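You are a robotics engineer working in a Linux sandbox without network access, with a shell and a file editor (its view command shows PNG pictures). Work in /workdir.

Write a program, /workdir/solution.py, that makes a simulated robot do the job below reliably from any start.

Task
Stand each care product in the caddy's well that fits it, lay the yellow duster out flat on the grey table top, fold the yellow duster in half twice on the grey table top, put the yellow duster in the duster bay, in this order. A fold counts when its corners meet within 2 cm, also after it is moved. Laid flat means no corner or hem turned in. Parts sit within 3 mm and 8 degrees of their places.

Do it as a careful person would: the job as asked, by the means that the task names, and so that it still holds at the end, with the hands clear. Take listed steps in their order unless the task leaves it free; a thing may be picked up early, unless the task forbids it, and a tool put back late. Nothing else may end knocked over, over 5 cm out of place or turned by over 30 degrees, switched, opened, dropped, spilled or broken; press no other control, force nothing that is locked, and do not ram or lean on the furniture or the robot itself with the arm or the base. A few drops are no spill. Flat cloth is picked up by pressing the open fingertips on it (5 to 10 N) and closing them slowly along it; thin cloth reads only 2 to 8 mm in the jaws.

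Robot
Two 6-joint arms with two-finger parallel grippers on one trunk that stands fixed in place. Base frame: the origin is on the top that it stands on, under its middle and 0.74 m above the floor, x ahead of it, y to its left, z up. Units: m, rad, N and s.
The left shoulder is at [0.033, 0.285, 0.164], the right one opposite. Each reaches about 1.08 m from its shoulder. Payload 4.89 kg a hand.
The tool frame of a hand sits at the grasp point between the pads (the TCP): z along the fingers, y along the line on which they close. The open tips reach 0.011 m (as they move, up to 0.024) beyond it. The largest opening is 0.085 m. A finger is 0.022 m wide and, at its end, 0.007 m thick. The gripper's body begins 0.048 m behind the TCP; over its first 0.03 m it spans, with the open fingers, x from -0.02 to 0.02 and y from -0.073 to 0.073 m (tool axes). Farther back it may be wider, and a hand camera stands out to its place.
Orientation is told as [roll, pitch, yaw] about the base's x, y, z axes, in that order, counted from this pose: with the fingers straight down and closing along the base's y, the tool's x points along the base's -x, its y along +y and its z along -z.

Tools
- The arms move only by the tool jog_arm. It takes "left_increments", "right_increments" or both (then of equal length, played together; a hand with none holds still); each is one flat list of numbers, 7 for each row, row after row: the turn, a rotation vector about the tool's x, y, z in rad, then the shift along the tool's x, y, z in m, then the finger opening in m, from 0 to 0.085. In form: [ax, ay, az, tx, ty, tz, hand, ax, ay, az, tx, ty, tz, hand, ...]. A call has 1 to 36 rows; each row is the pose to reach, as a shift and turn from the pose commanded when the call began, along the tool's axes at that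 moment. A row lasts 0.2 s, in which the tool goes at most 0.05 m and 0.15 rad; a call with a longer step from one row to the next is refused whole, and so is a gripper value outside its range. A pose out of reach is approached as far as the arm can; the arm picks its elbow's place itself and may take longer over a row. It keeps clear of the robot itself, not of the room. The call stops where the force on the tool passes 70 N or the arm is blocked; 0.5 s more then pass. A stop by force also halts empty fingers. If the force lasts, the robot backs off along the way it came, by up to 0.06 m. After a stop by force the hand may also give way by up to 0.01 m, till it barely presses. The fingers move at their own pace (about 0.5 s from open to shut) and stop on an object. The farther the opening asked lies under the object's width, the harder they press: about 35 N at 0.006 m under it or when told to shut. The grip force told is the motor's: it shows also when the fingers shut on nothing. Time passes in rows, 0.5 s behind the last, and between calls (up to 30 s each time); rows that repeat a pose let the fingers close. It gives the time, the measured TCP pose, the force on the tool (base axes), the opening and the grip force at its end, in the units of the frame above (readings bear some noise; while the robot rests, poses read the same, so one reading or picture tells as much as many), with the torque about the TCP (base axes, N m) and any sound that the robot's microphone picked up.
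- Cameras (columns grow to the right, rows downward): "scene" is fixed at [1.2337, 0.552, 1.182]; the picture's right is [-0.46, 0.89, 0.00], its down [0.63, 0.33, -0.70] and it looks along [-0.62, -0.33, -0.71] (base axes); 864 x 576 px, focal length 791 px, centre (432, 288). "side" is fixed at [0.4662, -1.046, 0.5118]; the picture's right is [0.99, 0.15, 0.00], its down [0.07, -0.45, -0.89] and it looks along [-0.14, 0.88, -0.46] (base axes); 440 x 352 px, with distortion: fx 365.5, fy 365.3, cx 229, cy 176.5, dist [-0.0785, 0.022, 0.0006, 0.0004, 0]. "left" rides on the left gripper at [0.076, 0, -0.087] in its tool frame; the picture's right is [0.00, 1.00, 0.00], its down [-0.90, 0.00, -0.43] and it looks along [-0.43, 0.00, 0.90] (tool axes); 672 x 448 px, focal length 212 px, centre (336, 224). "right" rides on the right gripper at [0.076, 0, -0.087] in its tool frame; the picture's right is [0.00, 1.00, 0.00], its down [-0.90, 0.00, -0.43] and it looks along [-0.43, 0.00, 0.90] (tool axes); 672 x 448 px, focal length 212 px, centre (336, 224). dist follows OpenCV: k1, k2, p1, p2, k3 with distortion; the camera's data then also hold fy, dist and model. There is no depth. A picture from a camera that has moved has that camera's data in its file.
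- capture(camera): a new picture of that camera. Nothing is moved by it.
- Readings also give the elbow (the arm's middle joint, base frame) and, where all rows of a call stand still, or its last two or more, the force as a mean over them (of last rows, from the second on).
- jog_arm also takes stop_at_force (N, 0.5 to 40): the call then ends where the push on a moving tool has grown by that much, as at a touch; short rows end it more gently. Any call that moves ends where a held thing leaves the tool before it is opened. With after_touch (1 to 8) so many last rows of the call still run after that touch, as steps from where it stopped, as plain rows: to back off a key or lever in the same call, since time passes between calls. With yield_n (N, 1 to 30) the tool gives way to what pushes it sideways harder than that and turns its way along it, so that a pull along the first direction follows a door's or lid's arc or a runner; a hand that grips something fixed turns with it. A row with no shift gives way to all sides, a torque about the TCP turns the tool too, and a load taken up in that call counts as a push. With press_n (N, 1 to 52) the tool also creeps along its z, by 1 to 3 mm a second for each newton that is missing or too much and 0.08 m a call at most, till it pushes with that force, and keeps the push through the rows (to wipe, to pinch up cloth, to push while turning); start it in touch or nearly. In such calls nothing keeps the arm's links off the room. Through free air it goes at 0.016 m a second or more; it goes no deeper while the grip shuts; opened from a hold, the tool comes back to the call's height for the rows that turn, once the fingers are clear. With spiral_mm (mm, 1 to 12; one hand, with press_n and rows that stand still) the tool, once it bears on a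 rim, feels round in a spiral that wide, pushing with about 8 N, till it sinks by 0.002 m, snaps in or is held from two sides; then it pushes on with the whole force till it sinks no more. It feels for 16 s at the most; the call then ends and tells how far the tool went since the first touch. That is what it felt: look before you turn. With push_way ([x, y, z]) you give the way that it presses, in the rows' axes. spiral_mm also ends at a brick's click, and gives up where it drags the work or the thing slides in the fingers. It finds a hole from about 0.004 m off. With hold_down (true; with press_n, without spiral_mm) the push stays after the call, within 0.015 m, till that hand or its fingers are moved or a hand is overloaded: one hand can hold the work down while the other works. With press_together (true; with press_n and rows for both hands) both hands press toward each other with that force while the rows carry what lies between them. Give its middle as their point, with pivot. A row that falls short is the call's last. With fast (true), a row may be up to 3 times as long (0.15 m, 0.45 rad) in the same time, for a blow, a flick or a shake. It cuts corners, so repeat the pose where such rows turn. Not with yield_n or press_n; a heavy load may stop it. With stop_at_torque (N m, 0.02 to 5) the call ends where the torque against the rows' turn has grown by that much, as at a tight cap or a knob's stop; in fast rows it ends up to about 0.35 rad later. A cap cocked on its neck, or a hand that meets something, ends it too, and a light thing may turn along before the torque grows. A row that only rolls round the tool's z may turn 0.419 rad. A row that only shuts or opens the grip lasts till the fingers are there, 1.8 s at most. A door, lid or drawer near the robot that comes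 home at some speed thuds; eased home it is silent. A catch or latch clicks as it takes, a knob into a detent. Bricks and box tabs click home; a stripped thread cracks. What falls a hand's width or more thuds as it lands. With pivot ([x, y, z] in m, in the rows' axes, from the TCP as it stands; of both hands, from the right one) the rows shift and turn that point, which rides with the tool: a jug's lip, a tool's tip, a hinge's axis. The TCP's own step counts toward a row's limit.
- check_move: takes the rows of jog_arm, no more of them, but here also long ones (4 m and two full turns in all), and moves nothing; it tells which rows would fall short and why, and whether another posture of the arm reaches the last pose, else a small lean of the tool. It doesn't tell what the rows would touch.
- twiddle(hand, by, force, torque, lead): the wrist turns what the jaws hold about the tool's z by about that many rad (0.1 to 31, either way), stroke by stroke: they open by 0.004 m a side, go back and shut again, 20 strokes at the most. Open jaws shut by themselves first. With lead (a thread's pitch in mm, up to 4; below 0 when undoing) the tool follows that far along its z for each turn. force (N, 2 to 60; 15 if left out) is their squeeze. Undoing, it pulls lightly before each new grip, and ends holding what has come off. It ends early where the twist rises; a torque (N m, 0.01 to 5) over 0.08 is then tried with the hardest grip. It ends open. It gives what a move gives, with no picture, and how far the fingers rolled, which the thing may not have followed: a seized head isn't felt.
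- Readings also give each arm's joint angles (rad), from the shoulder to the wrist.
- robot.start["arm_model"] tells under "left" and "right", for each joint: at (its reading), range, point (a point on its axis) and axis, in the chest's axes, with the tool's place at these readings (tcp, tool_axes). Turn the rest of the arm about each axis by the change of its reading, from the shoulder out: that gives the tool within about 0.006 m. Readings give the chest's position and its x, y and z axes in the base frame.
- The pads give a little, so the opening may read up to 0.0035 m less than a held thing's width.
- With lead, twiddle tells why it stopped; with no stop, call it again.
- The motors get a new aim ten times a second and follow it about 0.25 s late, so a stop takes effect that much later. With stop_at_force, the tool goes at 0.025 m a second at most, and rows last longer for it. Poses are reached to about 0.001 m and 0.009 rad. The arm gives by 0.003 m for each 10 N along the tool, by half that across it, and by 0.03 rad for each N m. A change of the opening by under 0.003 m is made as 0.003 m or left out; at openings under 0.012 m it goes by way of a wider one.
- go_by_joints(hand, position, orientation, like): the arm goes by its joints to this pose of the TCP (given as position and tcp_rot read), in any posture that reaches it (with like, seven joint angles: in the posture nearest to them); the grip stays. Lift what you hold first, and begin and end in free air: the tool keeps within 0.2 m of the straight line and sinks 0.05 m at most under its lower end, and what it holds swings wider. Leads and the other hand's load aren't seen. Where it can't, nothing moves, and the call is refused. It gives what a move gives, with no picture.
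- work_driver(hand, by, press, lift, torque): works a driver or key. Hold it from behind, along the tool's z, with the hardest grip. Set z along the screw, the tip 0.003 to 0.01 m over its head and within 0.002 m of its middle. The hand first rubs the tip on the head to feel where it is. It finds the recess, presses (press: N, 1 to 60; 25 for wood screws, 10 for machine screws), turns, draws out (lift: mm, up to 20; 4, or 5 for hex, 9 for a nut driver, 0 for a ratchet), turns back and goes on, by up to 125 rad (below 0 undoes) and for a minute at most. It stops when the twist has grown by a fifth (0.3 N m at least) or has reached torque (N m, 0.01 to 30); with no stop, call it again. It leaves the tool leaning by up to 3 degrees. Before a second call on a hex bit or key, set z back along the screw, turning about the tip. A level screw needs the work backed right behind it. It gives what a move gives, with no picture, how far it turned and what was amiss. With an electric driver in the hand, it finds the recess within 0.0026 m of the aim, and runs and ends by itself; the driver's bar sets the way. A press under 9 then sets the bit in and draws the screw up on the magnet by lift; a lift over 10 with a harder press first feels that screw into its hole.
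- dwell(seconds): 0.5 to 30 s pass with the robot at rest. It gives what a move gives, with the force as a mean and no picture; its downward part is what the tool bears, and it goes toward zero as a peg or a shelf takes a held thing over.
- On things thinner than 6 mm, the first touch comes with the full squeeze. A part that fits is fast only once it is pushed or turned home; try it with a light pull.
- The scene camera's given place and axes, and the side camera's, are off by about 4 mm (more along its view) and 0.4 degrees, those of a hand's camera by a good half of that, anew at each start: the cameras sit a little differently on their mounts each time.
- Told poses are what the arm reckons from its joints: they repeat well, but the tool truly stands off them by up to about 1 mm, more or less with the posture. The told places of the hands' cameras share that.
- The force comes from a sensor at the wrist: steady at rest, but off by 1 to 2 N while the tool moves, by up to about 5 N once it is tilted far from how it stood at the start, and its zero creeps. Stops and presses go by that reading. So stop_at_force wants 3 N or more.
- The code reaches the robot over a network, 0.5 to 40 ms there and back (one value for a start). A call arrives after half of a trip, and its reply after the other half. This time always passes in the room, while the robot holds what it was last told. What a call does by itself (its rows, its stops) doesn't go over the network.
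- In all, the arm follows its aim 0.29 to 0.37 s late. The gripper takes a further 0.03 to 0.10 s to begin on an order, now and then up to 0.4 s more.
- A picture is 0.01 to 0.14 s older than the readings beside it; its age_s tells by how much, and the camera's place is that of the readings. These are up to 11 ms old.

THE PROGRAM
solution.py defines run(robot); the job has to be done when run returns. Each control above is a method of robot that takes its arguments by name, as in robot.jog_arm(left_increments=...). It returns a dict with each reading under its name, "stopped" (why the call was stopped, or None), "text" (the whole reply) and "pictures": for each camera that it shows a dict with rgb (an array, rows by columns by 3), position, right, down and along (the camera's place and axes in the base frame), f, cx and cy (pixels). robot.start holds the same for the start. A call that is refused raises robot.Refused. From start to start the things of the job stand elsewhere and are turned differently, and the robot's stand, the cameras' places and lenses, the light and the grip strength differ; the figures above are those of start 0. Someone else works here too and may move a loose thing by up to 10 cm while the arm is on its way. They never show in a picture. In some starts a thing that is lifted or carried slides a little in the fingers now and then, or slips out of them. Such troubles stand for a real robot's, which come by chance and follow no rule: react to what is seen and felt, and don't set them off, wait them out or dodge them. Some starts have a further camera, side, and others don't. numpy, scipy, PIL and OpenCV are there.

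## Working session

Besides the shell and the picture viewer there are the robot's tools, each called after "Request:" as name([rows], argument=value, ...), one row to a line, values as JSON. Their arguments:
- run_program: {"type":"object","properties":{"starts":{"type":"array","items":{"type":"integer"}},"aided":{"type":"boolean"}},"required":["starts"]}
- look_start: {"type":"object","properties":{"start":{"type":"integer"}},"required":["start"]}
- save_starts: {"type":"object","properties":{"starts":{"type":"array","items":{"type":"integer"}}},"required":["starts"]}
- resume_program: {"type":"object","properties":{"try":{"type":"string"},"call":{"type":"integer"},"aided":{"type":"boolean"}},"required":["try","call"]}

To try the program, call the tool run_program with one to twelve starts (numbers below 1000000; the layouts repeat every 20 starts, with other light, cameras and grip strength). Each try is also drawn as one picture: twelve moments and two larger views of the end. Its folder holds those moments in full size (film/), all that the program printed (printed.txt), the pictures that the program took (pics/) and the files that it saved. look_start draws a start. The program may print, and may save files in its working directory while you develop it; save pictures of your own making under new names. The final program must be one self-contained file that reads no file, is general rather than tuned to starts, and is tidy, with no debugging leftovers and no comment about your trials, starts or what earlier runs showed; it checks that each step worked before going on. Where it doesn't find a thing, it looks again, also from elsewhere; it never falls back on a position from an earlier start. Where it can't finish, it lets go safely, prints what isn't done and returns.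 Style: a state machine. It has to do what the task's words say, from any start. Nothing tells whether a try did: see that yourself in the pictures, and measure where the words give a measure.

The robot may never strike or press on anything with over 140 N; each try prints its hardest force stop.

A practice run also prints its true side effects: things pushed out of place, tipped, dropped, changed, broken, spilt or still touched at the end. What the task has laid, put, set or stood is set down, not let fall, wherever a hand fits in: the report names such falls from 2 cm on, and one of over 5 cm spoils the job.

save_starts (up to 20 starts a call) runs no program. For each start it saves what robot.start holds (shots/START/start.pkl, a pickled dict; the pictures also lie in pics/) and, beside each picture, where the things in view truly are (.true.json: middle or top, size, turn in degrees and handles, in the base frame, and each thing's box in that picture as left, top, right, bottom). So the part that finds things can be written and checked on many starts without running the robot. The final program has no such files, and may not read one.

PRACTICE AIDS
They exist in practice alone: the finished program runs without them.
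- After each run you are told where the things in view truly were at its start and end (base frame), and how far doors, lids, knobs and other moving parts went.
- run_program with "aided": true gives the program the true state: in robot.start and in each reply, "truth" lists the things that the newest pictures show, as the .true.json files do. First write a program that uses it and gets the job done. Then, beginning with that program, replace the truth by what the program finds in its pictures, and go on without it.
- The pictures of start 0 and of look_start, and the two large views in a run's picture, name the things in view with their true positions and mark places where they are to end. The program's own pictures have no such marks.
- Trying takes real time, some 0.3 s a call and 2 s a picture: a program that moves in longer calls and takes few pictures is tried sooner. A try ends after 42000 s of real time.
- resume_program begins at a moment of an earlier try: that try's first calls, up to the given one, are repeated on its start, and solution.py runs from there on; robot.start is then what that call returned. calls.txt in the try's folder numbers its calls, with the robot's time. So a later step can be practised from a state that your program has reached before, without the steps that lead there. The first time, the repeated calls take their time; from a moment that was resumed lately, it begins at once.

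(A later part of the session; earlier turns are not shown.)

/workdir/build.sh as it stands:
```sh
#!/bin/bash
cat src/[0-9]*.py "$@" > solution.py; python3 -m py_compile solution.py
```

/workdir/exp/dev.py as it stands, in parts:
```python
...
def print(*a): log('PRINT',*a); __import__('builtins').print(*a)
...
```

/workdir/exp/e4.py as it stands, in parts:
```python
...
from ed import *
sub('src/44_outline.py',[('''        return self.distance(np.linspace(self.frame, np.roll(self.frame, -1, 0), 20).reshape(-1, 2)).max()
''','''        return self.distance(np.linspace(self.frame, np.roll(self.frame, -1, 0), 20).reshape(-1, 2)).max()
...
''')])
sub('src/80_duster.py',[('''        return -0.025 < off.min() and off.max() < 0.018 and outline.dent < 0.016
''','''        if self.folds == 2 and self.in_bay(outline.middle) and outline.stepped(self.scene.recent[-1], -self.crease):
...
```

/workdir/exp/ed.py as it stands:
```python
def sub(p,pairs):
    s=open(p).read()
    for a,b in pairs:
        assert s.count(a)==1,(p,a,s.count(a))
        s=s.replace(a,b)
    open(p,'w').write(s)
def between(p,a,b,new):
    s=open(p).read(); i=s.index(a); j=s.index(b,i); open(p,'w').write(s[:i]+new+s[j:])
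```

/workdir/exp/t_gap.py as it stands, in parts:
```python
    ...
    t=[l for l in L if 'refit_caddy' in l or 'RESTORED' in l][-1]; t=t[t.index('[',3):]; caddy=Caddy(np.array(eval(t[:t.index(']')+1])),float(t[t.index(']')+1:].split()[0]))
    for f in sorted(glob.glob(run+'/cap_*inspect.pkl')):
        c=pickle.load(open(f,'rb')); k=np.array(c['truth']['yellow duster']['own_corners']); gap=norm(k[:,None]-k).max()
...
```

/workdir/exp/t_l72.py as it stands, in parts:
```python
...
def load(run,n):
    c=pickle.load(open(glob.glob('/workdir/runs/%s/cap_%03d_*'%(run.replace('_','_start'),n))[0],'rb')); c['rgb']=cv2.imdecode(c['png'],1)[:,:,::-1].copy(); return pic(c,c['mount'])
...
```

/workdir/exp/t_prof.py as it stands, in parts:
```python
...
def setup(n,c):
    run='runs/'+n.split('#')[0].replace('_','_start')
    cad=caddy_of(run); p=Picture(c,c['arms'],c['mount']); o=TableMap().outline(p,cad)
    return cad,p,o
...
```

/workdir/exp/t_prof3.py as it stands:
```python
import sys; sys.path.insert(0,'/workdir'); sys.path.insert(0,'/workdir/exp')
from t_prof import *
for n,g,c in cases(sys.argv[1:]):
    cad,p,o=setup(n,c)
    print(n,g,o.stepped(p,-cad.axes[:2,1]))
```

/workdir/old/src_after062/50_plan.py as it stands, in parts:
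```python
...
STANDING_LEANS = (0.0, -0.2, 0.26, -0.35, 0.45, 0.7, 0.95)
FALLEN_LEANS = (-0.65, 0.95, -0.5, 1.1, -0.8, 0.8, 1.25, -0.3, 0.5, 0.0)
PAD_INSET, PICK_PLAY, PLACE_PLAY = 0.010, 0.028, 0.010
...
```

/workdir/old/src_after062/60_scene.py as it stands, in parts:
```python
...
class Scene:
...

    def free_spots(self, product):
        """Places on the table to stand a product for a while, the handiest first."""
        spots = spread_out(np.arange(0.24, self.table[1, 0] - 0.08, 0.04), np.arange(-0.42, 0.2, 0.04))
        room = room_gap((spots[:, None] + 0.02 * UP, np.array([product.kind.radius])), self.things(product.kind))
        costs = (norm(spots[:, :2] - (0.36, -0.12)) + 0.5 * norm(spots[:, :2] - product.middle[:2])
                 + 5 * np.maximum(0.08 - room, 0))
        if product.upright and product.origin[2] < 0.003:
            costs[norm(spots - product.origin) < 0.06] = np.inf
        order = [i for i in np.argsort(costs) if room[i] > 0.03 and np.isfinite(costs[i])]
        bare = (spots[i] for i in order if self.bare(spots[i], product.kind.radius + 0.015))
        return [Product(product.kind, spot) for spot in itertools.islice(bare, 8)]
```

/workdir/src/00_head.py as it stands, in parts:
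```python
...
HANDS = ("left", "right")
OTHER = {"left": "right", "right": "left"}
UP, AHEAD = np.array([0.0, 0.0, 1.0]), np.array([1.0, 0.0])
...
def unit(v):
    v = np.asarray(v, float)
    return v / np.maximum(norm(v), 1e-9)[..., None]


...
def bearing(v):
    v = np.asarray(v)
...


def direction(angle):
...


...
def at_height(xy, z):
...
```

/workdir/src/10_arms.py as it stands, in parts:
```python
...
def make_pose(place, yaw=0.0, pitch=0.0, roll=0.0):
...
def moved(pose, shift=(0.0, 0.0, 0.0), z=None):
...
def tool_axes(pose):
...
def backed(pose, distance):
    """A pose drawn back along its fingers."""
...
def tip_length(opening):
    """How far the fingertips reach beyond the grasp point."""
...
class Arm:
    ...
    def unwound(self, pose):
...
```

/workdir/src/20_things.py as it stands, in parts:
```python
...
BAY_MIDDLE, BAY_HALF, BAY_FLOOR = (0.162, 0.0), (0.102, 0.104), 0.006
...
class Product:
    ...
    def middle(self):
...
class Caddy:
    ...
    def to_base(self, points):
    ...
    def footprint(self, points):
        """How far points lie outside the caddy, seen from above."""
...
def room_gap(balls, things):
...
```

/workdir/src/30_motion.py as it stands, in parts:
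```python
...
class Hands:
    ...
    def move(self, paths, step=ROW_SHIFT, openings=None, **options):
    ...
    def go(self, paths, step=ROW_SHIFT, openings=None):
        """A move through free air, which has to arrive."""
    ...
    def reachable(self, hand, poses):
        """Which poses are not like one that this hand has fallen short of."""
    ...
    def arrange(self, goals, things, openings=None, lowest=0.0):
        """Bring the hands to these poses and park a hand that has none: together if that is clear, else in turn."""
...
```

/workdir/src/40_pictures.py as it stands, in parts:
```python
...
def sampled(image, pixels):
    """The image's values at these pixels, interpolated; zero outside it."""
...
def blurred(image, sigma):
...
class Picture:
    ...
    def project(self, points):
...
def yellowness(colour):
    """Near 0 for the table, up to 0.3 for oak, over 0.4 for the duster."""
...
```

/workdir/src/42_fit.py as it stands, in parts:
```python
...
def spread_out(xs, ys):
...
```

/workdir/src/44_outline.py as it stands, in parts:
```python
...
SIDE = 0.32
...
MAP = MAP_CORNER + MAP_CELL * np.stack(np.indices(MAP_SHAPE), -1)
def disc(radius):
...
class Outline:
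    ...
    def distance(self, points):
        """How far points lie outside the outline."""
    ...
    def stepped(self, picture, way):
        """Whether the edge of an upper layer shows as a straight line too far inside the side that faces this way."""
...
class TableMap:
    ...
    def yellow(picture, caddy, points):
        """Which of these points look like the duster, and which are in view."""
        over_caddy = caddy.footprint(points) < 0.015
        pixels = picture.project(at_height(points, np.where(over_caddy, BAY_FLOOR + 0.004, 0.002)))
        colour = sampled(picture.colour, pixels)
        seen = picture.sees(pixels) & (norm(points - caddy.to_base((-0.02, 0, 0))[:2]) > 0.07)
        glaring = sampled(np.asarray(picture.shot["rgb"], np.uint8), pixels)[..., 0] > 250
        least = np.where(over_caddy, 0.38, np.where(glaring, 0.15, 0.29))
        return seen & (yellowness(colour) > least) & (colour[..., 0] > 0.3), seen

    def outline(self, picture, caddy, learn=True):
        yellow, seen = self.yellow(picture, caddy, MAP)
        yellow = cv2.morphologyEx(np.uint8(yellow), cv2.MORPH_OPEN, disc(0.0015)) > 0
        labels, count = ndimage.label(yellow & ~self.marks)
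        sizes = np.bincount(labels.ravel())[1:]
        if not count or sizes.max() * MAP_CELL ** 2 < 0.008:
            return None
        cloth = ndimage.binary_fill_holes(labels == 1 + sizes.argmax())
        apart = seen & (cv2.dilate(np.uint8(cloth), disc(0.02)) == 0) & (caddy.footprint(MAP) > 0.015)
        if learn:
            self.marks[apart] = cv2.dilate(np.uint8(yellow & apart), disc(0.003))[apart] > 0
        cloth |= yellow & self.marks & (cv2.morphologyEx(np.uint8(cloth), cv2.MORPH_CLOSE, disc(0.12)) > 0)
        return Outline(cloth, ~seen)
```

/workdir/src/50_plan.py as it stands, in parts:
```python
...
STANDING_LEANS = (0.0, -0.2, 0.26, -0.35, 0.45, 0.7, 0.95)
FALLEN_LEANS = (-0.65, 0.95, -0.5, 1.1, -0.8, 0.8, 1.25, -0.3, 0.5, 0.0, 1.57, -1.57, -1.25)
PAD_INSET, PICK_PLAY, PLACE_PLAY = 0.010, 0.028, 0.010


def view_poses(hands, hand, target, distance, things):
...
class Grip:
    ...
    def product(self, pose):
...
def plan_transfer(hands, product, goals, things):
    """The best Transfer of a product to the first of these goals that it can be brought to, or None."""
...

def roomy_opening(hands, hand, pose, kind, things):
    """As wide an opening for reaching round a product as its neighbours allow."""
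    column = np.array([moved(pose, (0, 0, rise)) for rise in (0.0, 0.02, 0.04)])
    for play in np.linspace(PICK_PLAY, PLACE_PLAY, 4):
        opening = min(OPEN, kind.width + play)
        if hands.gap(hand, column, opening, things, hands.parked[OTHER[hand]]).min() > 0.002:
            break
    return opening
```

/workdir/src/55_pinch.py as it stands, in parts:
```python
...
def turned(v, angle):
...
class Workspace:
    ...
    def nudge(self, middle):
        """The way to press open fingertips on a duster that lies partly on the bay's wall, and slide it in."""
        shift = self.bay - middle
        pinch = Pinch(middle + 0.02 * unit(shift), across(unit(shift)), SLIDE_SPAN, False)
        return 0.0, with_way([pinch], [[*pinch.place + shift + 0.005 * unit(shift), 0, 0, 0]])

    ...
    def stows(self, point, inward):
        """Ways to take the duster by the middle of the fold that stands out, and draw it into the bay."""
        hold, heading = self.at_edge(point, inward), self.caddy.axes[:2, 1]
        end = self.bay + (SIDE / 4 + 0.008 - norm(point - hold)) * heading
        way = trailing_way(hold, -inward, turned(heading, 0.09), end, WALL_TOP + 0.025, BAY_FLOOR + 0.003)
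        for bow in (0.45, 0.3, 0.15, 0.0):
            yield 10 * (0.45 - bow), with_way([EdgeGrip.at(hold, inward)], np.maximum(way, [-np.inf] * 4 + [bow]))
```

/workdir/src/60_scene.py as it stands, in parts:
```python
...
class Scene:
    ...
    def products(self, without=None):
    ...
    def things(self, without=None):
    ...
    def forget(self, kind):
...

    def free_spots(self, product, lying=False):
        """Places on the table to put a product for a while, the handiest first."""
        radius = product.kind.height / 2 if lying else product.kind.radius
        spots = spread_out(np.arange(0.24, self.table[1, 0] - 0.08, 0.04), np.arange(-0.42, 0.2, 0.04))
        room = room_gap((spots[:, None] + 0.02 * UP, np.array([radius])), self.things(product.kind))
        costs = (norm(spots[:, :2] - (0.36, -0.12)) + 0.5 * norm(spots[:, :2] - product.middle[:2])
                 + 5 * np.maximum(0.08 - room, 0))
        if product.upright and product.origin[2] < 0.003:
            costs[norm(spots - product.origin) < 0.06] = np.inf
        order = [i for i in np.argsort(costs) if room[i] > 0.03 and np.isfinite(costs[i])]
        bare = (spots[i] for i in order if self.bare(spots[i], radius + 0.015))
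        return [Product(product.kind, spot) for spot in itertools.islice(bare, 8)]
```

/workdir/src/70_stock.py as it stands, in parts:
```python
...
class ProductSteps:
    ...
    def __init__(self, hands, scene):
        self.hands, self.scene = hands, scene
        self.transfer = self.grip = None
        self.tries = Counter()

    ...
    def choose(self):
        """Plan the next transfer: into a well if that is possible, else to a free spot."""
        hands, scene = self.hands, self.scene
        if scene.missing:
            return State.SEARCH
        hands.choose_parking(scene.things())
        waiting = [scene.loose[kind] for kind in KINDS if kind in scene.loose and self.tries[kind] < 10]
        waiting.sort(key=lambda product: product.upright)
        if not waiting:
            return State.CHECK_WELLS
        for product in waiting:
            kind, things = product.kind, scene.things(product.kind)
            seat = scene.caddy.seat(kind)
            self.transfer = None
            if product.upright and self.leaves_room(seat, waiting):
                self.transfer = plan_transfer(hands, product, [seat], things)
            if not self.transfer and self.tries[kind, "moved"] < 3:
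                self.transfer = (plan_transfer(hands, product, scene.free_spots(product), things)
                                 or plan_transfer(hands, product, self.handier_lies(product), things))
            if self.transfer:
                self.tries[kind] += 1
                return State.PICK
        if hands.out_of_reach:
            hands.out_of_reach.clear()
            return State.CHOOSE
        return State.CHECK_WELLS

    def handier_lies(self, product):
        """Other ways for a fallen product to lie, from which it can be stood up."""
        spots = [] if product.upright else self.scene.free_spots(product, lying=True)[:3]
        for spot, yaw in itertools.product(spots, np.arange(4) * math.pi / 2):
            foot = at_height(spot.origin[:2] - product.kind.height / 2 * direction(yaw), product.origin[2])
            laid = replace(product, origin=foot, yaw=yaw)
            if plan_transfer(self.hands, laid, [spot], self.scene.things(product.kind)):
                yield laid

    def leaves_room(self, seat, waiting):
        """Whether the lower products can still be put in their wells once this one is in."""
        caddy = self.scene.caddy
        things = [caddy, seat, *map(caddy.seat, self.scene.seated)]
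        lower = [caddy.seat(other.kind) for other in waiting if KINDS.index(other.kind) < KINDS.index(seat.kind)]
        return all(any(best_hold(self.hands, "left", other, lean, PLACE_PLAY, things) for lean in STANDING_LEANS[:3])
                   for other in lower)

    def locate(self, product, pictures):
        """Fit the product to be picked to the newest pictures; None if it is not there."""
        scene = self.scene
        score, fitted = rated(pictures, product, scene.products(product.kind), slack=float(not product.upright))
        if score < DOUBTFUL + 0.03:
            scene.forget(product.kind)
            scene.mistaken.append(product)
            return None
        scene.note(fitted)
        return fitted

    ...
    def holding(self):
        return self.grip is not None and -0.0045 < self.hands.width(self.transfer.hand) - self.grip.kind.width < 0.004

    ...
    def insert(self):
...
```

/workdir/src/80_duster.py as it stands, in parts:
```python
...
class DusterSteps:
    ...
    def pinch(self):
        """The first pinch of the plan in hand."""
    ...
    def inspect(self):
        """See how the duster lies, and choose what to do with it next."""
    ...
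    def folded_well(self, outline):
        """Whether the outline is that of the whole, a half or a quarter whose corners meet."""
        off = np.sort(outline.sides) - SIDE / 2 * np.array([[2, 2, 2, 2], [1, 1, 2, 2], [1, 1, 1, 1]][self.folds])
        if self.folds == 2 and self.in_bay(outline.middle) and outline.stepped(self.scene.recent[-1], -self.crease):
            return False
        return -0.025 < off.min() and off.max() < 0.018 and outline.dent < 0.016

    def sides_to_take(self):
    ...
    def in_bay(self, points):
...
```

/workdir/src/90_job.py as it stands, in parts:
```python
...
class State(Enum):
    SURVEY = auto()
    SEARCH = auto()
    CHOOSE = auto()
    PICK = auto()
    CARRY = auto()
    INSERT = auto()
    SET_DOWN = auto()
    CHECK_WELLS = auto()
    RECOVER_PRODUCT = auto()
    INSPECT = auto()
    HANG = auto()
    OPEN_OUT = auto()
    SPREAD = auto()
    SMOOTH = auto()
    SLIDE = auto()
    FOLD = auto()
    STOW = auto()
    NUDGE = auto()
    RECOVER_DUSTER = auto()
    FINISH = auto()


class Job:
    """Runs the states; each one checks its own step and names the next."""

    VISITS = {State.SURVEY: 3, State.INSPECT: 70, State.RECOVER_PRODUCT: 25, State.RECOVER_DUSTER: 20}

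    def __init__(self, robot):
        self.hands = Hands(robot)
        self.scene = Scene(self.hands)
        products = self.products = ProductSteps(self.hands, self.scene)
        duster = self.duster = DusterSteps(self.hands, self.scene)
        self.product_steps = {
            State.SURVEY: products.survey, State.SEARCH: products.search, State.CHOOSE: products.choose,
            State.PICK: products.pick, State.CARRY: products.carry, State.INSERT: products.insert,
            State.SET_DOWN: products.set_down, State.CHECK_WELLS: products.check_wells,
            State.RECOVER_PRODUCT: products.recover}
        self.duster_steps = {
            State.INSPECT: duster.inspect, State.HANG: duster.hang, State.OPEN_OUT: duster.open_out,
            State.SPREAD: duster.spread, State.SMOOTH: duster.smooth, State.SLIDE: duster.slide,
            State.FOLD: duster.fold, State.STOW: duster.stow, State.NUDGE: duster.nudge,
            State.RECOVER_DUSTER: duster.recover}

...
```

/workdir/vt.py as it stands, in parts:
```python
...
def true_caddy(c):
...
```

```bash
cd /workdir && cat exp/mock2.py; cat exp/t_ly2.py; cat src/40_pictures.py
```

```text
exec(open('/workdir/exp/mock.py').read().split("for c in cs:")[0])
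rb.pic=cs[-1]; TRUTH.update(cs[-1]['truth']); DusterSteps.changed=lambda *a:0; Scene.measure_front=lambda s:0; du.moves=[State.SMOOTH]; sc.table[1,0]=.6
if 'true_gap' in globals(): true_gap=lambda f:0
for m,size in (((.38,0),(.326,.326)),((.457,0),(.326,.326)),((.38,0),(.165,.326)),((.457,-.01),(.326,.165)),((.38,0),(.17,.165)),((.532,.02),(.17,.165)),(sc.caddy.to_base((*BAY_MIDDLE,0))[:2],(.165,.165))):
    DusterSteps.find=lambda s:rect(m,size); st=JOB.step(State.INSPECT); print(st,st is not State.FINISH and JOB.step(st),du.folds,du.crease,du.expected)
import sys; sys.path.insert(0,'/workdir')
from vt import *
exec(open('/workdir/src/60_scene.py').read())
import re
for r in ['016_start10','016_start13','016_start16','062_start18','083_start36','084_start55','085_start62','085_start71','085_start72']:
    done={}
    for f in sorted(glob.glob('/workdir/runs/%s/cap_*search.pkl'%r)):
        c=pickle.load(open(f,'rb')); T=c['truth']
        for k in KINDS:
            t=T.get(NAMES[k.name])
            if not t or t['tilt']<20: continue
            m=np.array(t['centre']); key=(k.name,*m[:2].round(2)); u=tools.proj(c,m)
            if done.get(key,0)>=2 or not(40<u[0]<630 and 30<u[1]<240) or norm(m-c['position'])>.45: continue
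            done[key]=done.get(key,0)+1
            c['rgb']=cv2.imdecode(c['png'],1)[:,:,::-1].copy(); p=pic(c,c['mount'] if c.get('mount') is not None else np.zeros(6))
            sc=Scene(None); sc.caddy=true_caddy(c); top=sc.caddy.origin[:2]-(.03,.33); sc.table=np.array([top-TABLE_SIZE/2,top+TABLE_SIZE/2])
            others=[true_product(c,q) for q in KINDS if q!=k and NAMES[q.name] in T and T[NAMES[q.name]]['tilt']<10]
            t0=time.time(); F=sorted(sightings([p],k,sc.places([p]),math.pi/2,others),key=lambda f:-f[0])
            print(r,f.split('cap_')[1][:3],k.name,'%.1fs'%(time.time()-t0),[(round(float(s),2),round(norm(q.middle-m)*1e3)) for s,q in F],flush=True)
# ---------------------------------------------------------------- pictures


def sampled(image, pixels):
    """The image's values at these pixels, interpolated; zero outside it."""
    flat = np.float32(pixels).reshape(-1, 2)
    padded = np.resize(flat, (max(1, -(-len(flat) // 1024)), 1024, 2))
    values = cv2.remap(image, padded, None, cv2.INTER_LINEAR).reshape(-1, *image.shape[2:])
    return values[:len(flat)].reshape(pixels.shape[:-1] + image.shape[2:])


def blurred(image, sigma):
    return cv2.GaussianBlur(image, (0, 0), sigma)


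class Picture:
    """A hand camera's picture, with the table's grey as its white and the arms masked."""

    def __init__(self, shot, arms, mount=np.zeros(6)):
        self.shot = shot
        self.focal, self.centre = shot["f"], np.array([shot["cx"], shot["cy"]]) - 0.5
        self.remount(mount)
        rgb = np.asarray(shot["rgb"], np.float32) + 2
        size = rgb.shape[1::-1]
        pixels = np.stack(np.meshgrid(*(np.arange(1.5, n, 4) for n in size)), -1)
        ranges = self.free_ranges(self.rays(pixels), arms)
        self.nearness = cv2.resize(1 / ranges, size)
        self.free = np.float32(self.nearness < 0.25)
        self.colour = rgb / self.table_grey(rgb[2::4, 2::4], self.on_plane(pixels, 0.0), np.isinf(ranges))

    def remount(self, mount):
        """Set the camera's place and axes, corrected by a turn and a shift in its own frame."""
        told = np.array([self.shot[key] for key in ("right", "down", "along")])
        self.axes = Rotation.from_rotvec(mount[:3]).as_matrix() @ told
        self.place = self.shot["position"] + mount[3:] @ told

    def free_ranges(self, rays, balls):
        """How far each ray goes before it meets one of the balls."""
        centres, radii = balls[0] - self.place, balls[1]
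        ahead = (dot(centres, centres) - radii ** 2 > 0.02 ** 2) & (centres @ self.axes[2] > 0)
        centres, radii = np.float32(centres[ahead]), np.float32(radii[ahead])
        met = np.float32(rays) @ centres.T > np.sqrt(dot(centres, centres) - radii ** 2)
        return np.where(met, norm(centres) - radii, np.inf).min(-1, initial=np.inf)

    @staticmethod
    def table_grey(rgb, places, free):
        dull = rgb.min(-1) > 0.68 * rgb.max(-1)
        near = (np.abs(places[..., 0] - 0.28) < 0.25) & (np.abs(places[..., 1]) < 0.55)
        samples = rgb[free & dull & near & (rgb.mean(-1) > 60)]
        return np.median(samples if len(samples) > 200 else rgb[free], 0)

    def project(self, points):
        local = (points - self.place) @ self.axes.T
        return self.centre + self.focal * local[..., :2] / np.maximum(local[..., 2:], 1e-3)

    def rays(self, pixels):
        return unit(at_height((pixels - self.centre) / self.focal, 1.0) @ self.axes)

    def on_plane(self, pixels, z):
        rays = self.rays(pixels)
        return self.place + rays * ((self.place[2] - z) / np.maximum(-rays[..., 2:], 1e-3))

    def sees(self, pixels):
        return sampled(self.free, pixels) > 0.99

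    def shows(self, points):
        """Which points lie in the picture with no arm in front of them."""
        pixels = self.project(points)
        inside = ((pixels > 0) & (pixels < np.subtract(self.free.shape[::-1], 1))).all(-1)
        return inside & (sampled(self.nearness, pixels) * norm(points - self.place) < 0.9)

    @cached_property
    def tints(self):
        """log(red / green), log(blue / green) and log(green) for each pixel."""
        red, green, blue = np.moveaxis(np.log(blurred(self.colour, 0.7) + 0.02), -1, 0)
        return np.dstack([red - green, blue - green, green])

    @cached_property
    def slopes(self):
        """How fast brightness and colour change across and down the picture, in shade as in light."""
        smooth = blurred(self.colour, 0.7)
        level = blurred(self.colour, 2.0) + 0.08
        slopes = []
        for order in ((1, 0), (0, 1)):
            slope = cv2.Scharr(smooth, cv2.CV_32F, *order) / (32 * level)
            grey = slope.mean(-1, keepdims=True)
            slopes.append(grey + 2.0 * (slope - grey))
        return slopes

    @cached_property
    def grain(self):
        """The edges as a field: twice their direction, with a length of one where they are clear."""
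        x, y = self.slopes
        field = np.dstack([dot(y, y) - dot(x, x), -2 * dot(x, y)])
        return blurred(field / (dot(x, x) + dot(y, y) + 0.004)[..., None], 0.8)


def yellowness(colour):
    """Near 0 for the table, up to 0.3 for oak, over 0.4 for the duster."""
    return 1 - colour[..., 2] / np.maximum(colour[..., :2].min(-1), 0.05)
```

```bash
cd /workdir && cp -r src old/src_085b && cat > exp/e86.py <<'EOF'
import sys; sys.path.insert(0,'/workdir/exp')
from ed import *
sub('src/70_stock.py',[
("-0.0045 < self.hands.width","-0.003 < self.hands.width"),
("self.tries[kind] < 10]","self.tries[kind] < 16]"),
("self.transfer = self.grip = None\n        self.tries","self.transfer = self.grip = self.rake = None\n        self.tries"),
("""            if not self.transfer and self.tries[kind, "moved"] < 3:
                self.transfer = (plan_transfer(hands, product, scene.free_spots(product), things)
                                 or plan_transfer(hands, product, self.handier_lies(product), things))
            if self.transfer:
                self.tries[kind] += 1
                return State.PICK
""","""            if not self.transfer and (self.tries[kind, "moved"] < 3 or not product.upright):
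                self.transfer = plan_transfer(hands, product, scene.free_spots(product), things)
            self.rake = None if self.transfer or product.upright else plan_rake(hands, product, things)
            if self.transfer or self.rake:
                self.tries[kind] += 1
                return State.PICK if self.transfer else State.RAKE_OUT
"""),
])
between('src/70_stock.py','    def handier_lies','    def leaves_room','')
sub('src/70_stock.py',[
("    def locate(self, product, pictures):",'''    def rake_out(self):
        """Draw a fallen product that no hand can take to the open table, and look for it there."""
        hands, scene, (hand, kind, poses) = self.hands, self.scene, self.rake
        hands.arrange({hand: moved(poses[0], 0.08 * UP)}, scene.things(), {hand: 0.0})
        scene.forget(kind)
        scene.last_seen[kind] = poses[-1]
        hands.move({hand: poses[0]}, stop_at_force=5)
        hands.move({hand: hands.aim[hand] + poses[-1] - poses[0]}, stop_at_force=12)
        hands.go({hand: backed(hands.aim[hand] + poses[-2] - poses[-1], 0.12)})
        return State.CHOOSE

    def locate(self, product, pictures):'''),
])
sub('src/50_plan.py',[
("FALLEN_LEANS = (-0.65, 0.95, -0.5, 1.1, -0.8, 0.8, 1.25, -0.3, 0.5, 0.0, 1.57, -1.57, -1.25)","FALLEN_LEANS = (-0.65, 0.95, -0.5, 1.1, -0.8, 0.8, 1.25, -0.3, 0.5, 0.0)"),
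("PAD_INSET, PICK_PLAY, PLACE_PLAY = 0.010, 0.028, 0.010\n","PAD_INSET, PICK_PLAY, PLACE_PLAY = 0.010, 0.028, 0.010\nOPEN_TABLE, RAKE_RUN = np.array([0.42, -0.25]), 0.11\n"),
("def roomy_opening(",'''def plan_rake(hands, product, things):
    """The (hand, kind, poses) by which shut fingers draw a lying product towards the open table, or None."""
    kind, plans = product.kind, []
    for turn, pitch, flipped, hand in itertools.product(np.arange(-3, 4) * 0.4, (0.0, 0.3, 0.6), (0, 1), HANDS):
        heading = bearing(OPEN_TABLE - product.middle[:2]) + turn
        line = product.middle + np.outer(np.arange(-0.12, RAKE_RUN, 0.005), at_height(direction(heading), 0.0))
        near = np.argmax(product.distance(line) < 0.022 + 2 * kind.radius * pitch)
        poses = make_pose(at_height(line[max(near - 1, 0)::2], 0.005), heading + flipped * math.pi, (-1) ** flipped * pitch)
        poses[:, :3] += 0.011 * math.sin(pitch) * UP - tip_length(0.0) * tool_axes(poses)[..., 2]
        poses[:, 3] += hands.arm[hand].unwound(poses[0])[3] - poses[0, 3]
        column = np.vstack([poses, moved(poses[0], 0.08 * UP)])
        gap = min(hands.gap(hand, column, 0.0, things, hands.parked[OTHER[hand]]).min(),
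                  room_gap((line[-12:, None], np.array([kind.height / 2])), things).min())
        if gap > 0.002 and hands.reachable(hand, column).all():
            askew = abs(math.cos(heading - product.yaw))
            plans.append((abs(turn) + 2 * pitch + askew + 100 * max(0.012 - gap, 0), (hand, kind, poses)))
    return min(plans, key=lambda plan: plan[0])[1] if plans else None


def roomy_opening('''),
])
sub('src/60_scene.py',[
("""    def free_spots(self, product, lying=False):
        \"\"\"Places on the table to put a product for a while, the handiest first.\"\"\"
        radius = product.kind.height / 2 if lying else product.kind.radius
""","""    def free_spots(self, product):
        \"\"\"Places on the table to stand a product for a while, the handiest first.\"\"\"
        radius = product.kind.radius
"""),
])
sub('src/90_job.py',[
("    PICK = auto()\n","    RAKE_OUT = auto()\n    PICK = auto()\n"),
("""            State.PICK: products.pick, State.CARRY: products.carry, State.INSERT: products.insert,
            State.SET_DOWN: products.set_down, State.CHECK_WELLS: products.check_wells,
""","""            State.RAKE_OUT: products.rake_out, State.PICK: products.pick, State.CARRY: products.carry,
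            State.INSERT: products.insert, State.SET_DOWN: products.set_down, State.CHECK_WELLS: products.check_wells,
"""),
("State.INSPECT: 70","State.INSPECT: 80"),
])
sub('src/80_duster.py',[
("""        off = np.sort(outline.sides) - SIDE / 2 * np.array([[2, 2, 2, 2], [1, 1, 2, 2], [1, 1, 1, 1]][self.folds])
        if self.folds == 2 and self.in_bay(outline.middle) and outline.stepped(self.scene.recent[-1], -self.crease):
            return False
        return -0.025 < off.min() and off.max() < 0.018 and outline.dent < 0.016
""","""        halves = np.array([[2, 2, 2, 2], [1, 1, 2, 2], [1, 1, 1, 1]][self.folds])
        off = np.sort(outline.sides) - SIDE / 2 * halves
        drawn_in = self.folds == 2 and self.in_bay(outline.middle) and State.NUDGE not in self.moves
        if drawn_in and outline.stepped(self.scene.recent[-1], -self.crease):
            return False
        return -0.025 < off.min() and (off < 0.012 + 0.006 * halves).all() and outline.dent < 0.016
"""),
])
sub('src/55_pinch.py',[
("[[*pinch.place + shift + 0.005 * unit(shift), 0, 0, 0]]","[[*pinch.place + shift, 0, 0, 0]]"),
("(SIDE / 4 + 0.008 - norm","(SIDE / 4 + 0.003 - norm"),
("turned(heading, 0.09)","turned(heading, 0.02)"),
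])
EOF
python3 exp/e86.py && ./build.sh exp/dev.py && cat exp/t_bay.py && cat exp/story.py | head -50; python3 exp/story.py 085 | head -80
```

```text
import sys; sys.path.insert(0,'/workdir'); sys.path.insert(0,'/workdir/exp')
from t_prof import *
ims=[];lab=[]
for spec in sys.argv[1:]:
    run,ns=spec.split(':')
    for n in ns.split(','):
        c=pickle.load(open(glob.glob('runs/%s/cap_%03d_*'%(run.replace('_','_start'),int(n)))[0],'rb')); c['rgb']=cv2.imdecode(c['png'],1)[:,:,::-1].copy()
        cad,p,o=setup(run,c); m=cad.to_base((*BAY_MIDDLE,0)); x0,y0=m[0]-.13,m[1]-.13; res=.0007
        T=tools.rect(c,x0,x0+.26,y0,y0+.26,.01,res).copy(); U=lambda p:(int((p[1]-y0)/res),int((p[0]-x0)/res))
        for q in o.points[::2]: cv2.circle(T,U(q),1,(255,0,0),-1)
        for q in c['truth']['yellow duster']['own_corners']: cv2.circle(T,U(q),2,(0,0,255),-1)
        loc=(o.points-m[:2])@cad.axes[:2,:2]*1000
        print(spec,n,loc.min(0).round(),loc.max(0).round(),'true middle',((np.array(c['truth']['yellow duster']['centre'][:2])-m[:2])*1000).round(),(o.sides*1000).round())
        ims.append(T); lab.append(run+'#'+n)
tools.grid(ims,4,'v/g.png',lab)
import sys,re,glob
for run in sorted((r for p in sys.argv[1:] for r in glob.glob('runs/'+(p.replace('_','_start') if '_' in p else p+'_start*'))),key=lambda r:int(r.split('start')[1])):
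    out=[];state=None;cap=0;t0=None
    for l in open(run+'/log.txt'):
        m=re.search(r'cap (\d+) \w+ inspect',l)
        if m: cap=int(m[1])
        if ' STATE ' in l:
            state=l.split()[-1]
            if state=='INSPECT' and t0 is None: t0=l.split()[0][1:]
            if state in('HANG','OPEN_OUT','SPREAD','FOLD','STOW','SMOOTH'): out.append({'SMOOTH':'M','HANG':'H','OPEN_OUT':'O','SPREAD':'S','FOLD':'FOLD','STOW':'STOW'}[state])
        if state=='INSPECT' and re.search(r'\]   find ',l):
            m=re.search(r'TRUE (\S+)',l); out.append(' %s'%(m and int(round(100*float(m[1])))))
        if 'PRINT' in l and t0: out.append('!')
        if 'CRASH' in l: out.append('CRASH')
        if 'FOLDED?' in l: w=l.split('FOLDED?')[1].split(); out.append('[#%d f%s %s %smm]'%(cap,w[0],w[1][0],w[3]))
    print(run[5:],'t',t0,''.join(out))
085_start61 t 222.8  30H 52O 61S 91M 92M 97S 96M 96M 100 98[#66 f0 T 0mm]FOLD 52[#72 f1 T 13mm] 51[#74 f1 T 20mm]FOLD 26[#80 f2 T 5mm] 26[#82 f2 T 5mm]STOW 26[#86 f2 T 7mm]!
085_start62 t 390.6  28H 73O 42S 95M! 95S 96M 99M 99S 87M 86M 90S 95M 100M 99 99[#109 f0 T 0mm]FOLD 50[#115 f1 T 7mm] 52[#117 f1 T 8mm]FOLD! 29[#120 f1 F 45mm]!H 33S!
085_start65 t 210.7  32H 30S! 26H 25H 37O 42S 84M 87M 90S 98M 98 98[#70 f0 T 0mm]FOLD 50[#76 f1 T 9mm] 51[#78 f1 T 10mm]FOLD 26[#84 f2 T 11mm] 26[#86 f2 T 11mm]STOW 26[#90 f2 T 10mm]!
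085_start66 t 223.4  33H 64O 59S 77S 99M 100 98[#61 f0 T 0mm]FOLD! 98[#63 f0 T 0mm]FOLD 51[#69 f1 T 4mm] 51[#71 f1 T 5mm]FOLD 26[#77 f2 T 10mm] 26[#79 f2 T 10mm]STOW 27[#83 f2 T 16mm]!
085_start68 t 209.0  32H 40O 39S 72S 96M 96M 100 98[#60 f0 T 0mm]FOLD 51[#66 f1 T 8mm] 50[#68 f1 T 9mm]FOLD 26[#74 f2 T 14mm] 26[#76 f2 T 14mm]STOW 26[#80 f2 T 15mm]!
085_start69 t 208.4  28H 55O 36S 80S 100M 99M 100 98[#61 f0 T 0mm]FOLD 51[#67 f1 T 4mm] 52[#69 f1 T 6mm]FOLD 27[#75 f2 T 9mm] 26[#77 f2 T 9mm]STOW 26[#81 f2 T 8mm]!
085_start71 t 456.1  32H 67O 57S 96M 98M 96S 97M 96M 97S 98M 98M 97S! 35H 44O 46S!!
085_start72 t None 
085_start74 t 204.2  27H 39O 53S 96M 99M 100 99[#59 f0 T 0mm]FOLD 51[#65 f1 T 4mm] 52[#67 f1 T 4mm]FOLD 27[#73 f2 T 10mm] 26[#75 f2 T 11mm]STOW 27[#79 f2 T 10mm]!
085_start75 t 261.7  28H 40O 58S 84M 88M 94S 99M 99M 99 98[#73 f0 T 0mm]FOLD 50[#79 f1 T 6mm] 51[#81 f1 T 5mm]FOLD 27[#87 f2 T 9mm] 26[#89 f2 T 9mm]STOW 27[#93 f2 T 8mm] 27[#95 f2 F 8mm]!H 26H 20H 22H 41O 31S!
085_start77 t 202.0  31H 61O 63S 98M 99M 100 100[#58 f0 T 0mm]FOLD 52[#64 f1 T 6mm] 50[#66 f1 T 6mm]FOLD 26[#72 f2 T 7mm] 26[#74 f2 T 8mm]STOW 26[#78 f2 T 6mm] 26[#80 f2 T 6mm]!
085_start79 t 210.0  32H 48O 63S 98M 98M 100 98[#58 f0 T 0mm]FOLD 51[#64 f1 T 8mm] 52[#66 f1 F 8mm]!H 31O 30S 48S 48H 40O 58S 97M 95M 97 98[#86 f0 T 0mm]FOLD 50[#92 f1 T 16mm] 50[#94 f1 T 20mm]FOLD 26[#100 f2 T 13mm] 26[#102 f2 T 12mm]STOW 27[#106 f2 T 12mm]!
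```

```bash
cd /workdir && python3 exp/t_bay.py 085_75:93,95 085_77:78,80 085_66:83 085_68:80 085_79:106 085_61:86 && cp v/g.png v/g_before.png && cat > exp/e87.py <<'EOF'
import sys; sys.path.insert(0,'/workdir/exp')
from ed import *
sub('src/44_outline.py',[
("""        yellow = cv2.morphologyEx(np.uint8(yellow), cv2.MORPH_OPEN, disc(0.0015)) > 0
""","""        on_table = caddy.footprint(MAP) > 0.015
        fine, coarse = (cv2.morphologyEx(np.uint8(yellow), cv2.MORPH_OPEN, disc(size)) > 0 for size in (0.0015, 0.006))
        yellow = np.where(on_table, fine, coarse)
"""),
("== 0) & (caddy.footprint(MAP) > 0.015)","== 0) & on_table"),
])
EOF
python3 exp/e87.py && ./build.sh exp/dev.py && python3 exp/t_bay.py 085_75:93,95 085_77:78,80 085_66:83 085_68:80 085_79:106 085_61:86
```

```text
085_75:93,95 93 [-78. -78.] [112. 109.] true middle [11. 12.] [168. 171. 168. 162.]
085_75:93,95 95 [-100. -108.] [91. 93.] true middle [-7. -6.] [165. 157. 185. 173.]
085_77:78,80 78 [-84. -74.] [ 93. 105.] true middle [ 7. 11.] [164. 166. 170. 165.]
085_77:78,80 80 [-90. -91.] [87. 88.] true middle [ 1. -7.] [163. 167. 171. 165.]
085_66:83 83 [-82. -77.] [93. 95.] true middle [6. 9.] [167. 171. 163. 164.]
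085_68:80 80 [-83. -85.] [ 99. 102.] true middle [10.  8.] [166. 165. 168. 167.]
085_79:106 106 [-85. -80.] [100. 102.] true middle [3. 9.] [165. 168. 165. 166.]
085_61:86 86 [-84. -80.] [ 95. 100.] true middle [10. 10.] [164. 165. 166. 165.]
085_75:93,95 93 [-77. -78.] [112. 109.] true middle [11. 12.] [168. 171. 168. 162.]
085_75:93,95 95 [ -98. -107.] [91. 93.] true middle [-7. -6.] [176. 168. 164. 165.]
085_77:78,80 78 [-84. -73.] [ 93. 105.] true middle [ 7. 11.] [164. 166. 170. 165.]
085_77:78,80 80 [-90. -91.] [87. 87.] true middle [ 1. -7.] [163. 167. 171. 165.]
085_66:83 83 [-82. -76.] [92. 95.] true middle [6. 9.] [168. 171. 163. 164.]
085_68:80 80 [-83. -84.] [ 99. 102.] true middle [10.  8.] [166. 165. 168. 167.]
085_79:106 106 [-85. -80.] [100. 102.] true middle [3. 9.] [165. 168. 165. 166.]
085_61:86 86 [-84. -80.] [ 95. 100.] true middle [10. 10.] [164. 165. 166. 165.]
```

View /workdir/v/g.png

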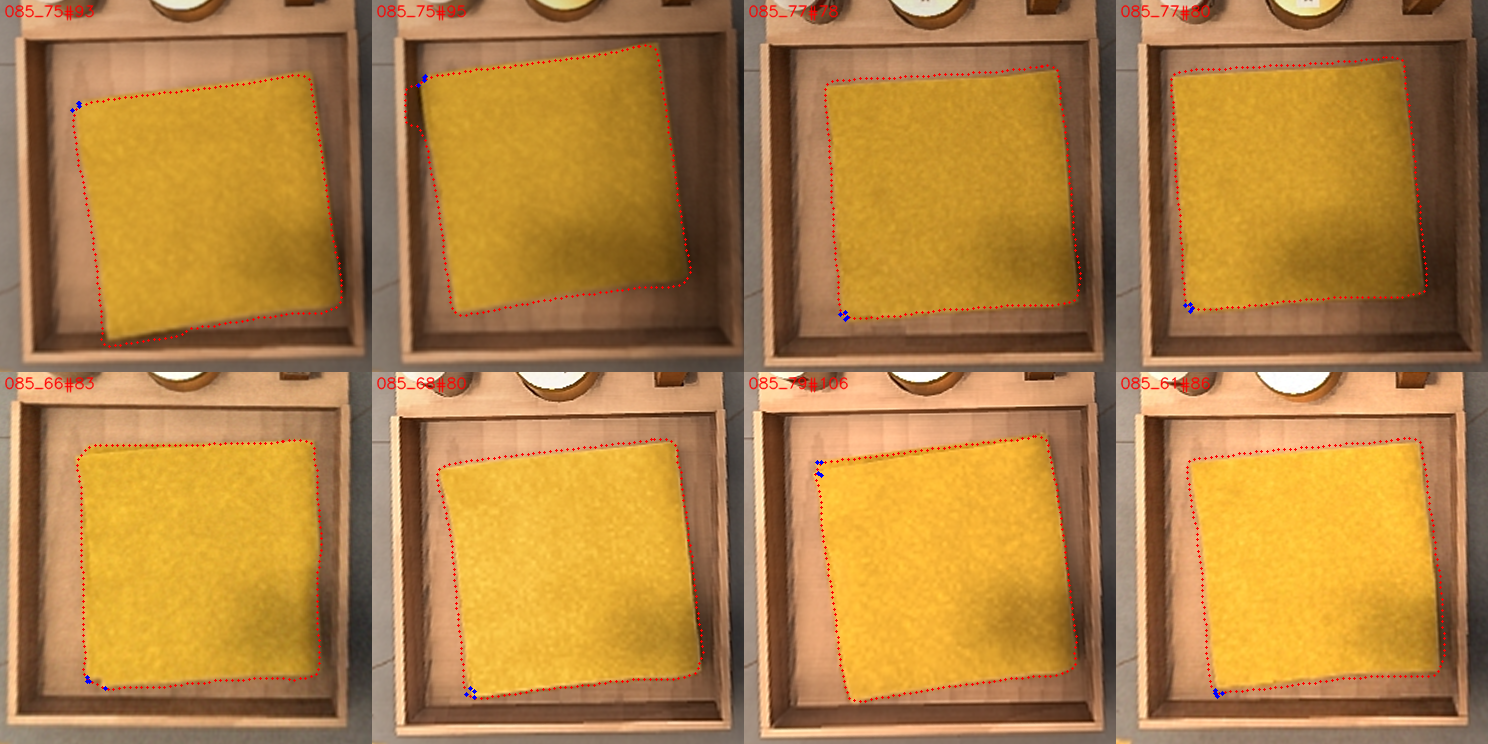

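```bash
cd /workdir && cat > exp/t_hue.py <<'EOF'
import sys; sys.path.insert(0,'/workdir'); sys.path.insert(0,'/workdir/exp')
from t_prof import *
import re
for run in sorted(glob.glob('runs/08[345]_start*')):
    fs=sorted(glob.glob(run+'/cap_*inspect.pkl'))
    if not fs: continue
    for f in fs[-40:]:
        c=pickle.load(open(f,'rb')); d=c['truth']['yellow duster']
        cc=true_caddy(c)
        if cc.footprint(np.array(d['centre']))>-.05: continue
        c['rgb']=cv2.imdecode(c['png'],1)[:,:,::-1].copy()
        cad,p,o=setup(run[5:].replace('_start','_'),c); m=cad.to_base((*BAY_MIDDLE,0))
        g=spread_out(*2*[np.arange(-.115,.116,.002)])+m*(1,1,0); g[:,2]=.01
        col=sampled(p.colour,p.project(g)); dist=o.distance(g[:,:2])
        col2=sampled(blurred(p.colour,1.0),p.project(g))
        ins=dist<-.006; out=(dist>.006)&(yellowness(col)>.36)&(col[:,0]>.3)&(cad.footprint(g)<0)&(g[:,0]>m[0]-.1)
        r=col[:,1]/col[:,0]
        print(run[5:],f.split('cap_')[1][:3],'in G/R',np.percentile(r[ins],[.1,1,50]).round(2),'G',np.percentile(col[ins,1],[.1,1,50]).round(2),'| out',out.sum(),*((np.percentile(r[out],[50,90,99]).round(2),'G',np.percentile(col[out,1],[50,90,99]).round(2)) if out.any() else ()))
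EOF
python3 exp/t_hue.py
```

```text
Traceback (most recent call last):
  File "/workdir/exp/t_hue.py", line 9, in <module>
    cc=true_caddy(c)
       ^^^^^^^^^^
NameError: name 'true_caddy' is not defined
```

```bash
cd /workdir && sed -n 1,25p exp/t_prof.py; sed -i "s/        cc=true_caddy(c)/        t=d['centre']/; s/        if cc.footprint(np.array(d\['centre'\]))>-.05: continue/        if t[1]<.16 or d['lies_open']>.3: continue/" exp/t_hue.py; python3 exp/t_hue.py
```

```text
import sys; sys.path.insert(0,'/workdir'); sys.path.insert(0,'/workdir/exp')
from t_step import *
from solution import *
def caddy_of(run):
    o=None
    for l in open(run+'/log.txt'):
        m=re.search(r'refit_caddy \S+ True (\[.*?\]) (\S+)',l)
        if m: o=(np.array(eval(m[1])),float(m[2]))
    return Caddy(*o)
def setup(n,c):
    run='runs/'+n.split('#')[0].replace('_','_start')
    cad=caddy_of(run); p=Picture(c,c['arms'],c['mount']); o=TableMap().outline(p,cad)
    return cad,p,o
if __name__=='__main__':
  ims=[];lab=[]
  for n,g,c in cases(sys.argv[1:]):
    cad,p,o=setup(n,c)
    way=-cad.axes[:2,1]
    ends,inw=o.side_towards(way)
    depth=np.arange(-0.01,0.08,0.001); sh=np.linspace(0.12,0.88,40)
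    pts=ends[0]+sh[:,None,None]*(ends[1]-ends[0])+depth[None,:,None]*inw
    col=sampled(p.colour,p.project(at_height(pts,0.012)))[...,:2].mean(-1)
    L=np.log(col); L-=np.median(L[:,60:])
    G=ndimage.gaussian_filter(L,(3,1.2),order=(0,1))
    im=np.hstack([np.clip(128+L*600,0,255),np.clip(128+G*4000,0,255)]).astype('u1')
083_start23 085 in G/R [0.79 0.8  0.85] G [0.64 0.73 1.12] | out 157 [0.63 0.65 0.66] G [0.32 0.38 0.4 ]
083_start24 086 in G/R [0.79 0.8  0.82] G [0.72 0.76 1.1 ] | out 164 [0.66 0.68 0.69] G [0.34 0.4  0.43]
083_start27 083 in G/R [0.79 0.81 0.86] G [0.68 0.75 1.11] | out 333 [0.66 0.68 0.69] G [0.35 0.41 0.43]
083_start33 082 in G/R [0.79 0.8  0.82] G [0.7  0.77 1.08] | out 253 [0.67 0.7  0.71] G [0.35 0.39 0.41]
083_start36 092 in G/R [0.63 0.68 0.81] G [0.26 0.34 1.04] | out 108 [0.68 0.69 0.7 ] G [0.35 0.38 0.39]
083_start36 093 in G/R [0.71 0.76 0.8 ] G [0.36 0.51 0.88] | out 106 [0.68 0.71 0.73] G [0.36 0.48 0.5 ]
083_start36 094 in G/R [0.69 0.76 0.8 ] G [0.32 0.54 0.91] | out 128 [0.68 0.7  0.71] G [0.38 0.44 0.48]
083_start36 095 in G/R [0.67 0.76 0.81] G [0.3  0.53 0.91] | out 136 [0.68 0.71 0.72] G [0.37 0.45 0.49]
083_start38 085 in G/R [0.78 0.79 0.86] G [0.61 0.68 1.09] | out 190 [0.66 0.67 0.69] G [0.35 0.39 0.41]
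084_start40 086 in G/R [0.73 0.77 0.82] G [0.47 0.64 1.05] | out 75 [0.64 0.66 0.7 ] G [0.29 0.35 0.4 ]
084_start40 122 in G/R [0.79 0.8  0.82] G [0.75 0.79 1.08] | out 239 [0.66 0.69 0.7 ] G [0.36 0.41 0.43]
084_start41 079 in G/R [0.63 0.68 0.82] G [0.31 0.38 1.13] | out 167 [0.67 0.7  0.73] G [0.33 0.4  0.42]
084_start41 115 in G/R [0.56 0.66 0.83] G [0.2  0.32 1.14] | out 80 [0.66 0.7  0.71] G [0.31 0.4  0.44]
084_start42 096 in G/R [0.79 0.8  0.82] G [0.71 0.74 1.1 ] | out 332 [0.66 0.68 0.7 ] G [0.35 0.39 0.41]
084_start46 077 in G/R [0.67 0.8  0.85] G [0.36 0.68 1.11] | out 143 [0.65 0.68 0.68] G [0.36 0.4  0.43]
084_start46 127 in G/R [0.82 0.82 0.86] G [0.71 0.77 1.14] | out 154 [0.65 0.68 0.68] G [0.37 0.42 0.44]
084_start48 078 in G/R [0.79 0.8  0.82] G [0.7  0.76 1.11] | out 275 [0.66 0.68 0.7 ] G [0.34 0.4  0.42]
084_start48 080 in G/R [0.78 0.78 0.81] G [0.47 0.52 1.04] | out 141 [0.66 0.69 0.72] G [0.38 0.42 0.43]
084_start49 084 in G/R [0.64 0.79 0.84] G [0.3  0.7  1.07] | out 45 [0.62 0.68 0.7 ] G [0.29 0.38 0.4 ]
084_start50 126 in G/R [0.57 0.66 0.82] G [0.24 0.31 1.09] | out 85 [0.67 0.69 0.7 ] G [0.36 0.41 0.41]
084_start51 095 in G/R [0.8  0.81 0.82] G [0.65 0.7  1.11] | out 101 [0.64 0.66 0.68] G [0.33 0.38 0.41]
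084_start52 117 in G/R [0.77 0.78 0.81] G [0.67 0.73 1.06] | out 245 [0.66 0.67 0.68] G [0.35 0.39 0.4 ]
085_start61 086 in G/R [0.79 0.81 0.85] G [0.75 0.84 1.21] | out 333 [0.65 0.67 0.7 ] G [0.38 0.43 0.48]
085_start65 090 in G/R [0.77 0.78 0.81] G [0.7  0.77 1.14] | out 278 [0.64 0.68 0.7 ] G [0.36 0.43 0.47]
085_start66 083 in G/R [0.79 0.81 0.83] G [0.71 0.82 1.13] | out 131 [0.64 0.69 0.72] G [0.34 0.39 0.44]
085_start68 080 in G/R [0.8  0.81 0.85] G [0.69 0.76 1.11] | out 143 [0.63 0.66 0.69] G [0.3  0.39 0.44]
085_start69 081 in G/R [0.78 0.79 0.84] G [0.66 0.73 1.1 ] | out 329 [0.65 0.67 0.69] G [0.38 0.44 0.49]
085_start74 079 in G/R [0.78 0.79 0.82] G [0.62 0.66 1.05] | out 166 [0.66 0.68 0.69] G [0.36 0.39 0.41]
085_start75 093 in G/R [0.77 0.78 0.82] G [0.62 0.67 1.08] | out 396 [0.65 0.67 0.69] G [0.37 0.42 0.48]
085_start75 095 in G/R [0.65 0.76 0.81] G [0.28 0.54 1.03] | out 273 [0.66 0.7  0.71] G [0.36 0.41 0.49]
085_start77 078 in G/R [0.77 0.78 0.82] G [0.63 0.72 1.13] | out 409 [0.65 0.67 0.7 ] G [0.39 0.46 0.49]
085_start77 080 in G/R [0.76 0.77 0.81] G [0.53 0.61 1.11] | out 403 [0.66 0.69 0.72] G [0.38 0.45 0.52]
085_start79 106 in G/R [0.79 0.8  0.83] G [0.6  0.7  1.11] | out 352 [0.65 0.67 0.68] G [0.35 0.4  0.42]
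```

```bash
cd /workdir && cp old/src_085b/44_outline.py src/44_outline.py && cat > exp/e87.py <<'EOF'
import sys; sys.path.insert(0,'/workdir/exp')
from ed import *
sub('src/44_outline.py',[
("""        return seen & (yellowness(colour) > least) & (colour[..., 0] > 0.3), seen
""","""        shaded_oak = over_caddy & (colour[..., 1] < 0.71 * colour[..., 0])
        return seen & (yellowness(colour) > least) & (colour[..., 0] > 0.3) & ~shaded_oak, seen
"""),
])
EOF
python3 exp/e87.py && ./build.sh exp/dev.py && python3 exp/t_bay.py 085_75:93,95 085_77:80 083_36:92,94 084_41:79,115 084_50:126; python3 exp/t_prof3.py 083 084 | tail -30
```

```text
085_75:93,95 93 [-78. -78.] [112. 109.] true middle [11. 12.] [169. 170. 167. 163.]
085_75:93,95 95 [-98. -98.] [91. 91.] true middle [-7. -6.] [171. 167. 166. 165.]
085_77:80 80 [-90. -91.] [87. 86.] true middle [ 1. -7.] [164. 167. 169. 165.]
083_36:92,94 92 [ -86. -110.] [88. 76.] true middle [ -2. -12.] [182. 161. 169. 164.]
083_36:92,94 94 [ -87. -107.] [88. 78.] true middle [ -2. -12.] [181. 161. 171. 164.]
084_41:79,115 79 [ -78. -109.] [100.  75.] true middle [ 11. -13.] [167. 166. 174. 167.]
084_41:79,115 115 [ -80. -102.] [91. 77.] true middle [ 5. -8.] [175. 164. 178. 168.]
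084_50:126 126 [ -79. -104.] [96. 76.] true middle [ 7. -9.] [176. 167. 175. 168.]
083_23#85 15 False
083_24#86 13 False
083_27#83 12 False
083_33#82 11 False
083_36#92 33 False
083_38#85 19 False
084_40#86 84 True
084_40#122 27 True
084_41#79 28 True
084_41#115 30 True
084_42#96 22 False
084_46#77 42 False
084_46#127 27 True
084_48#78 28 True
084_49#84 26 True
084_50#126 34 True
084_51#95 17 True
084_52#117 28 True
```

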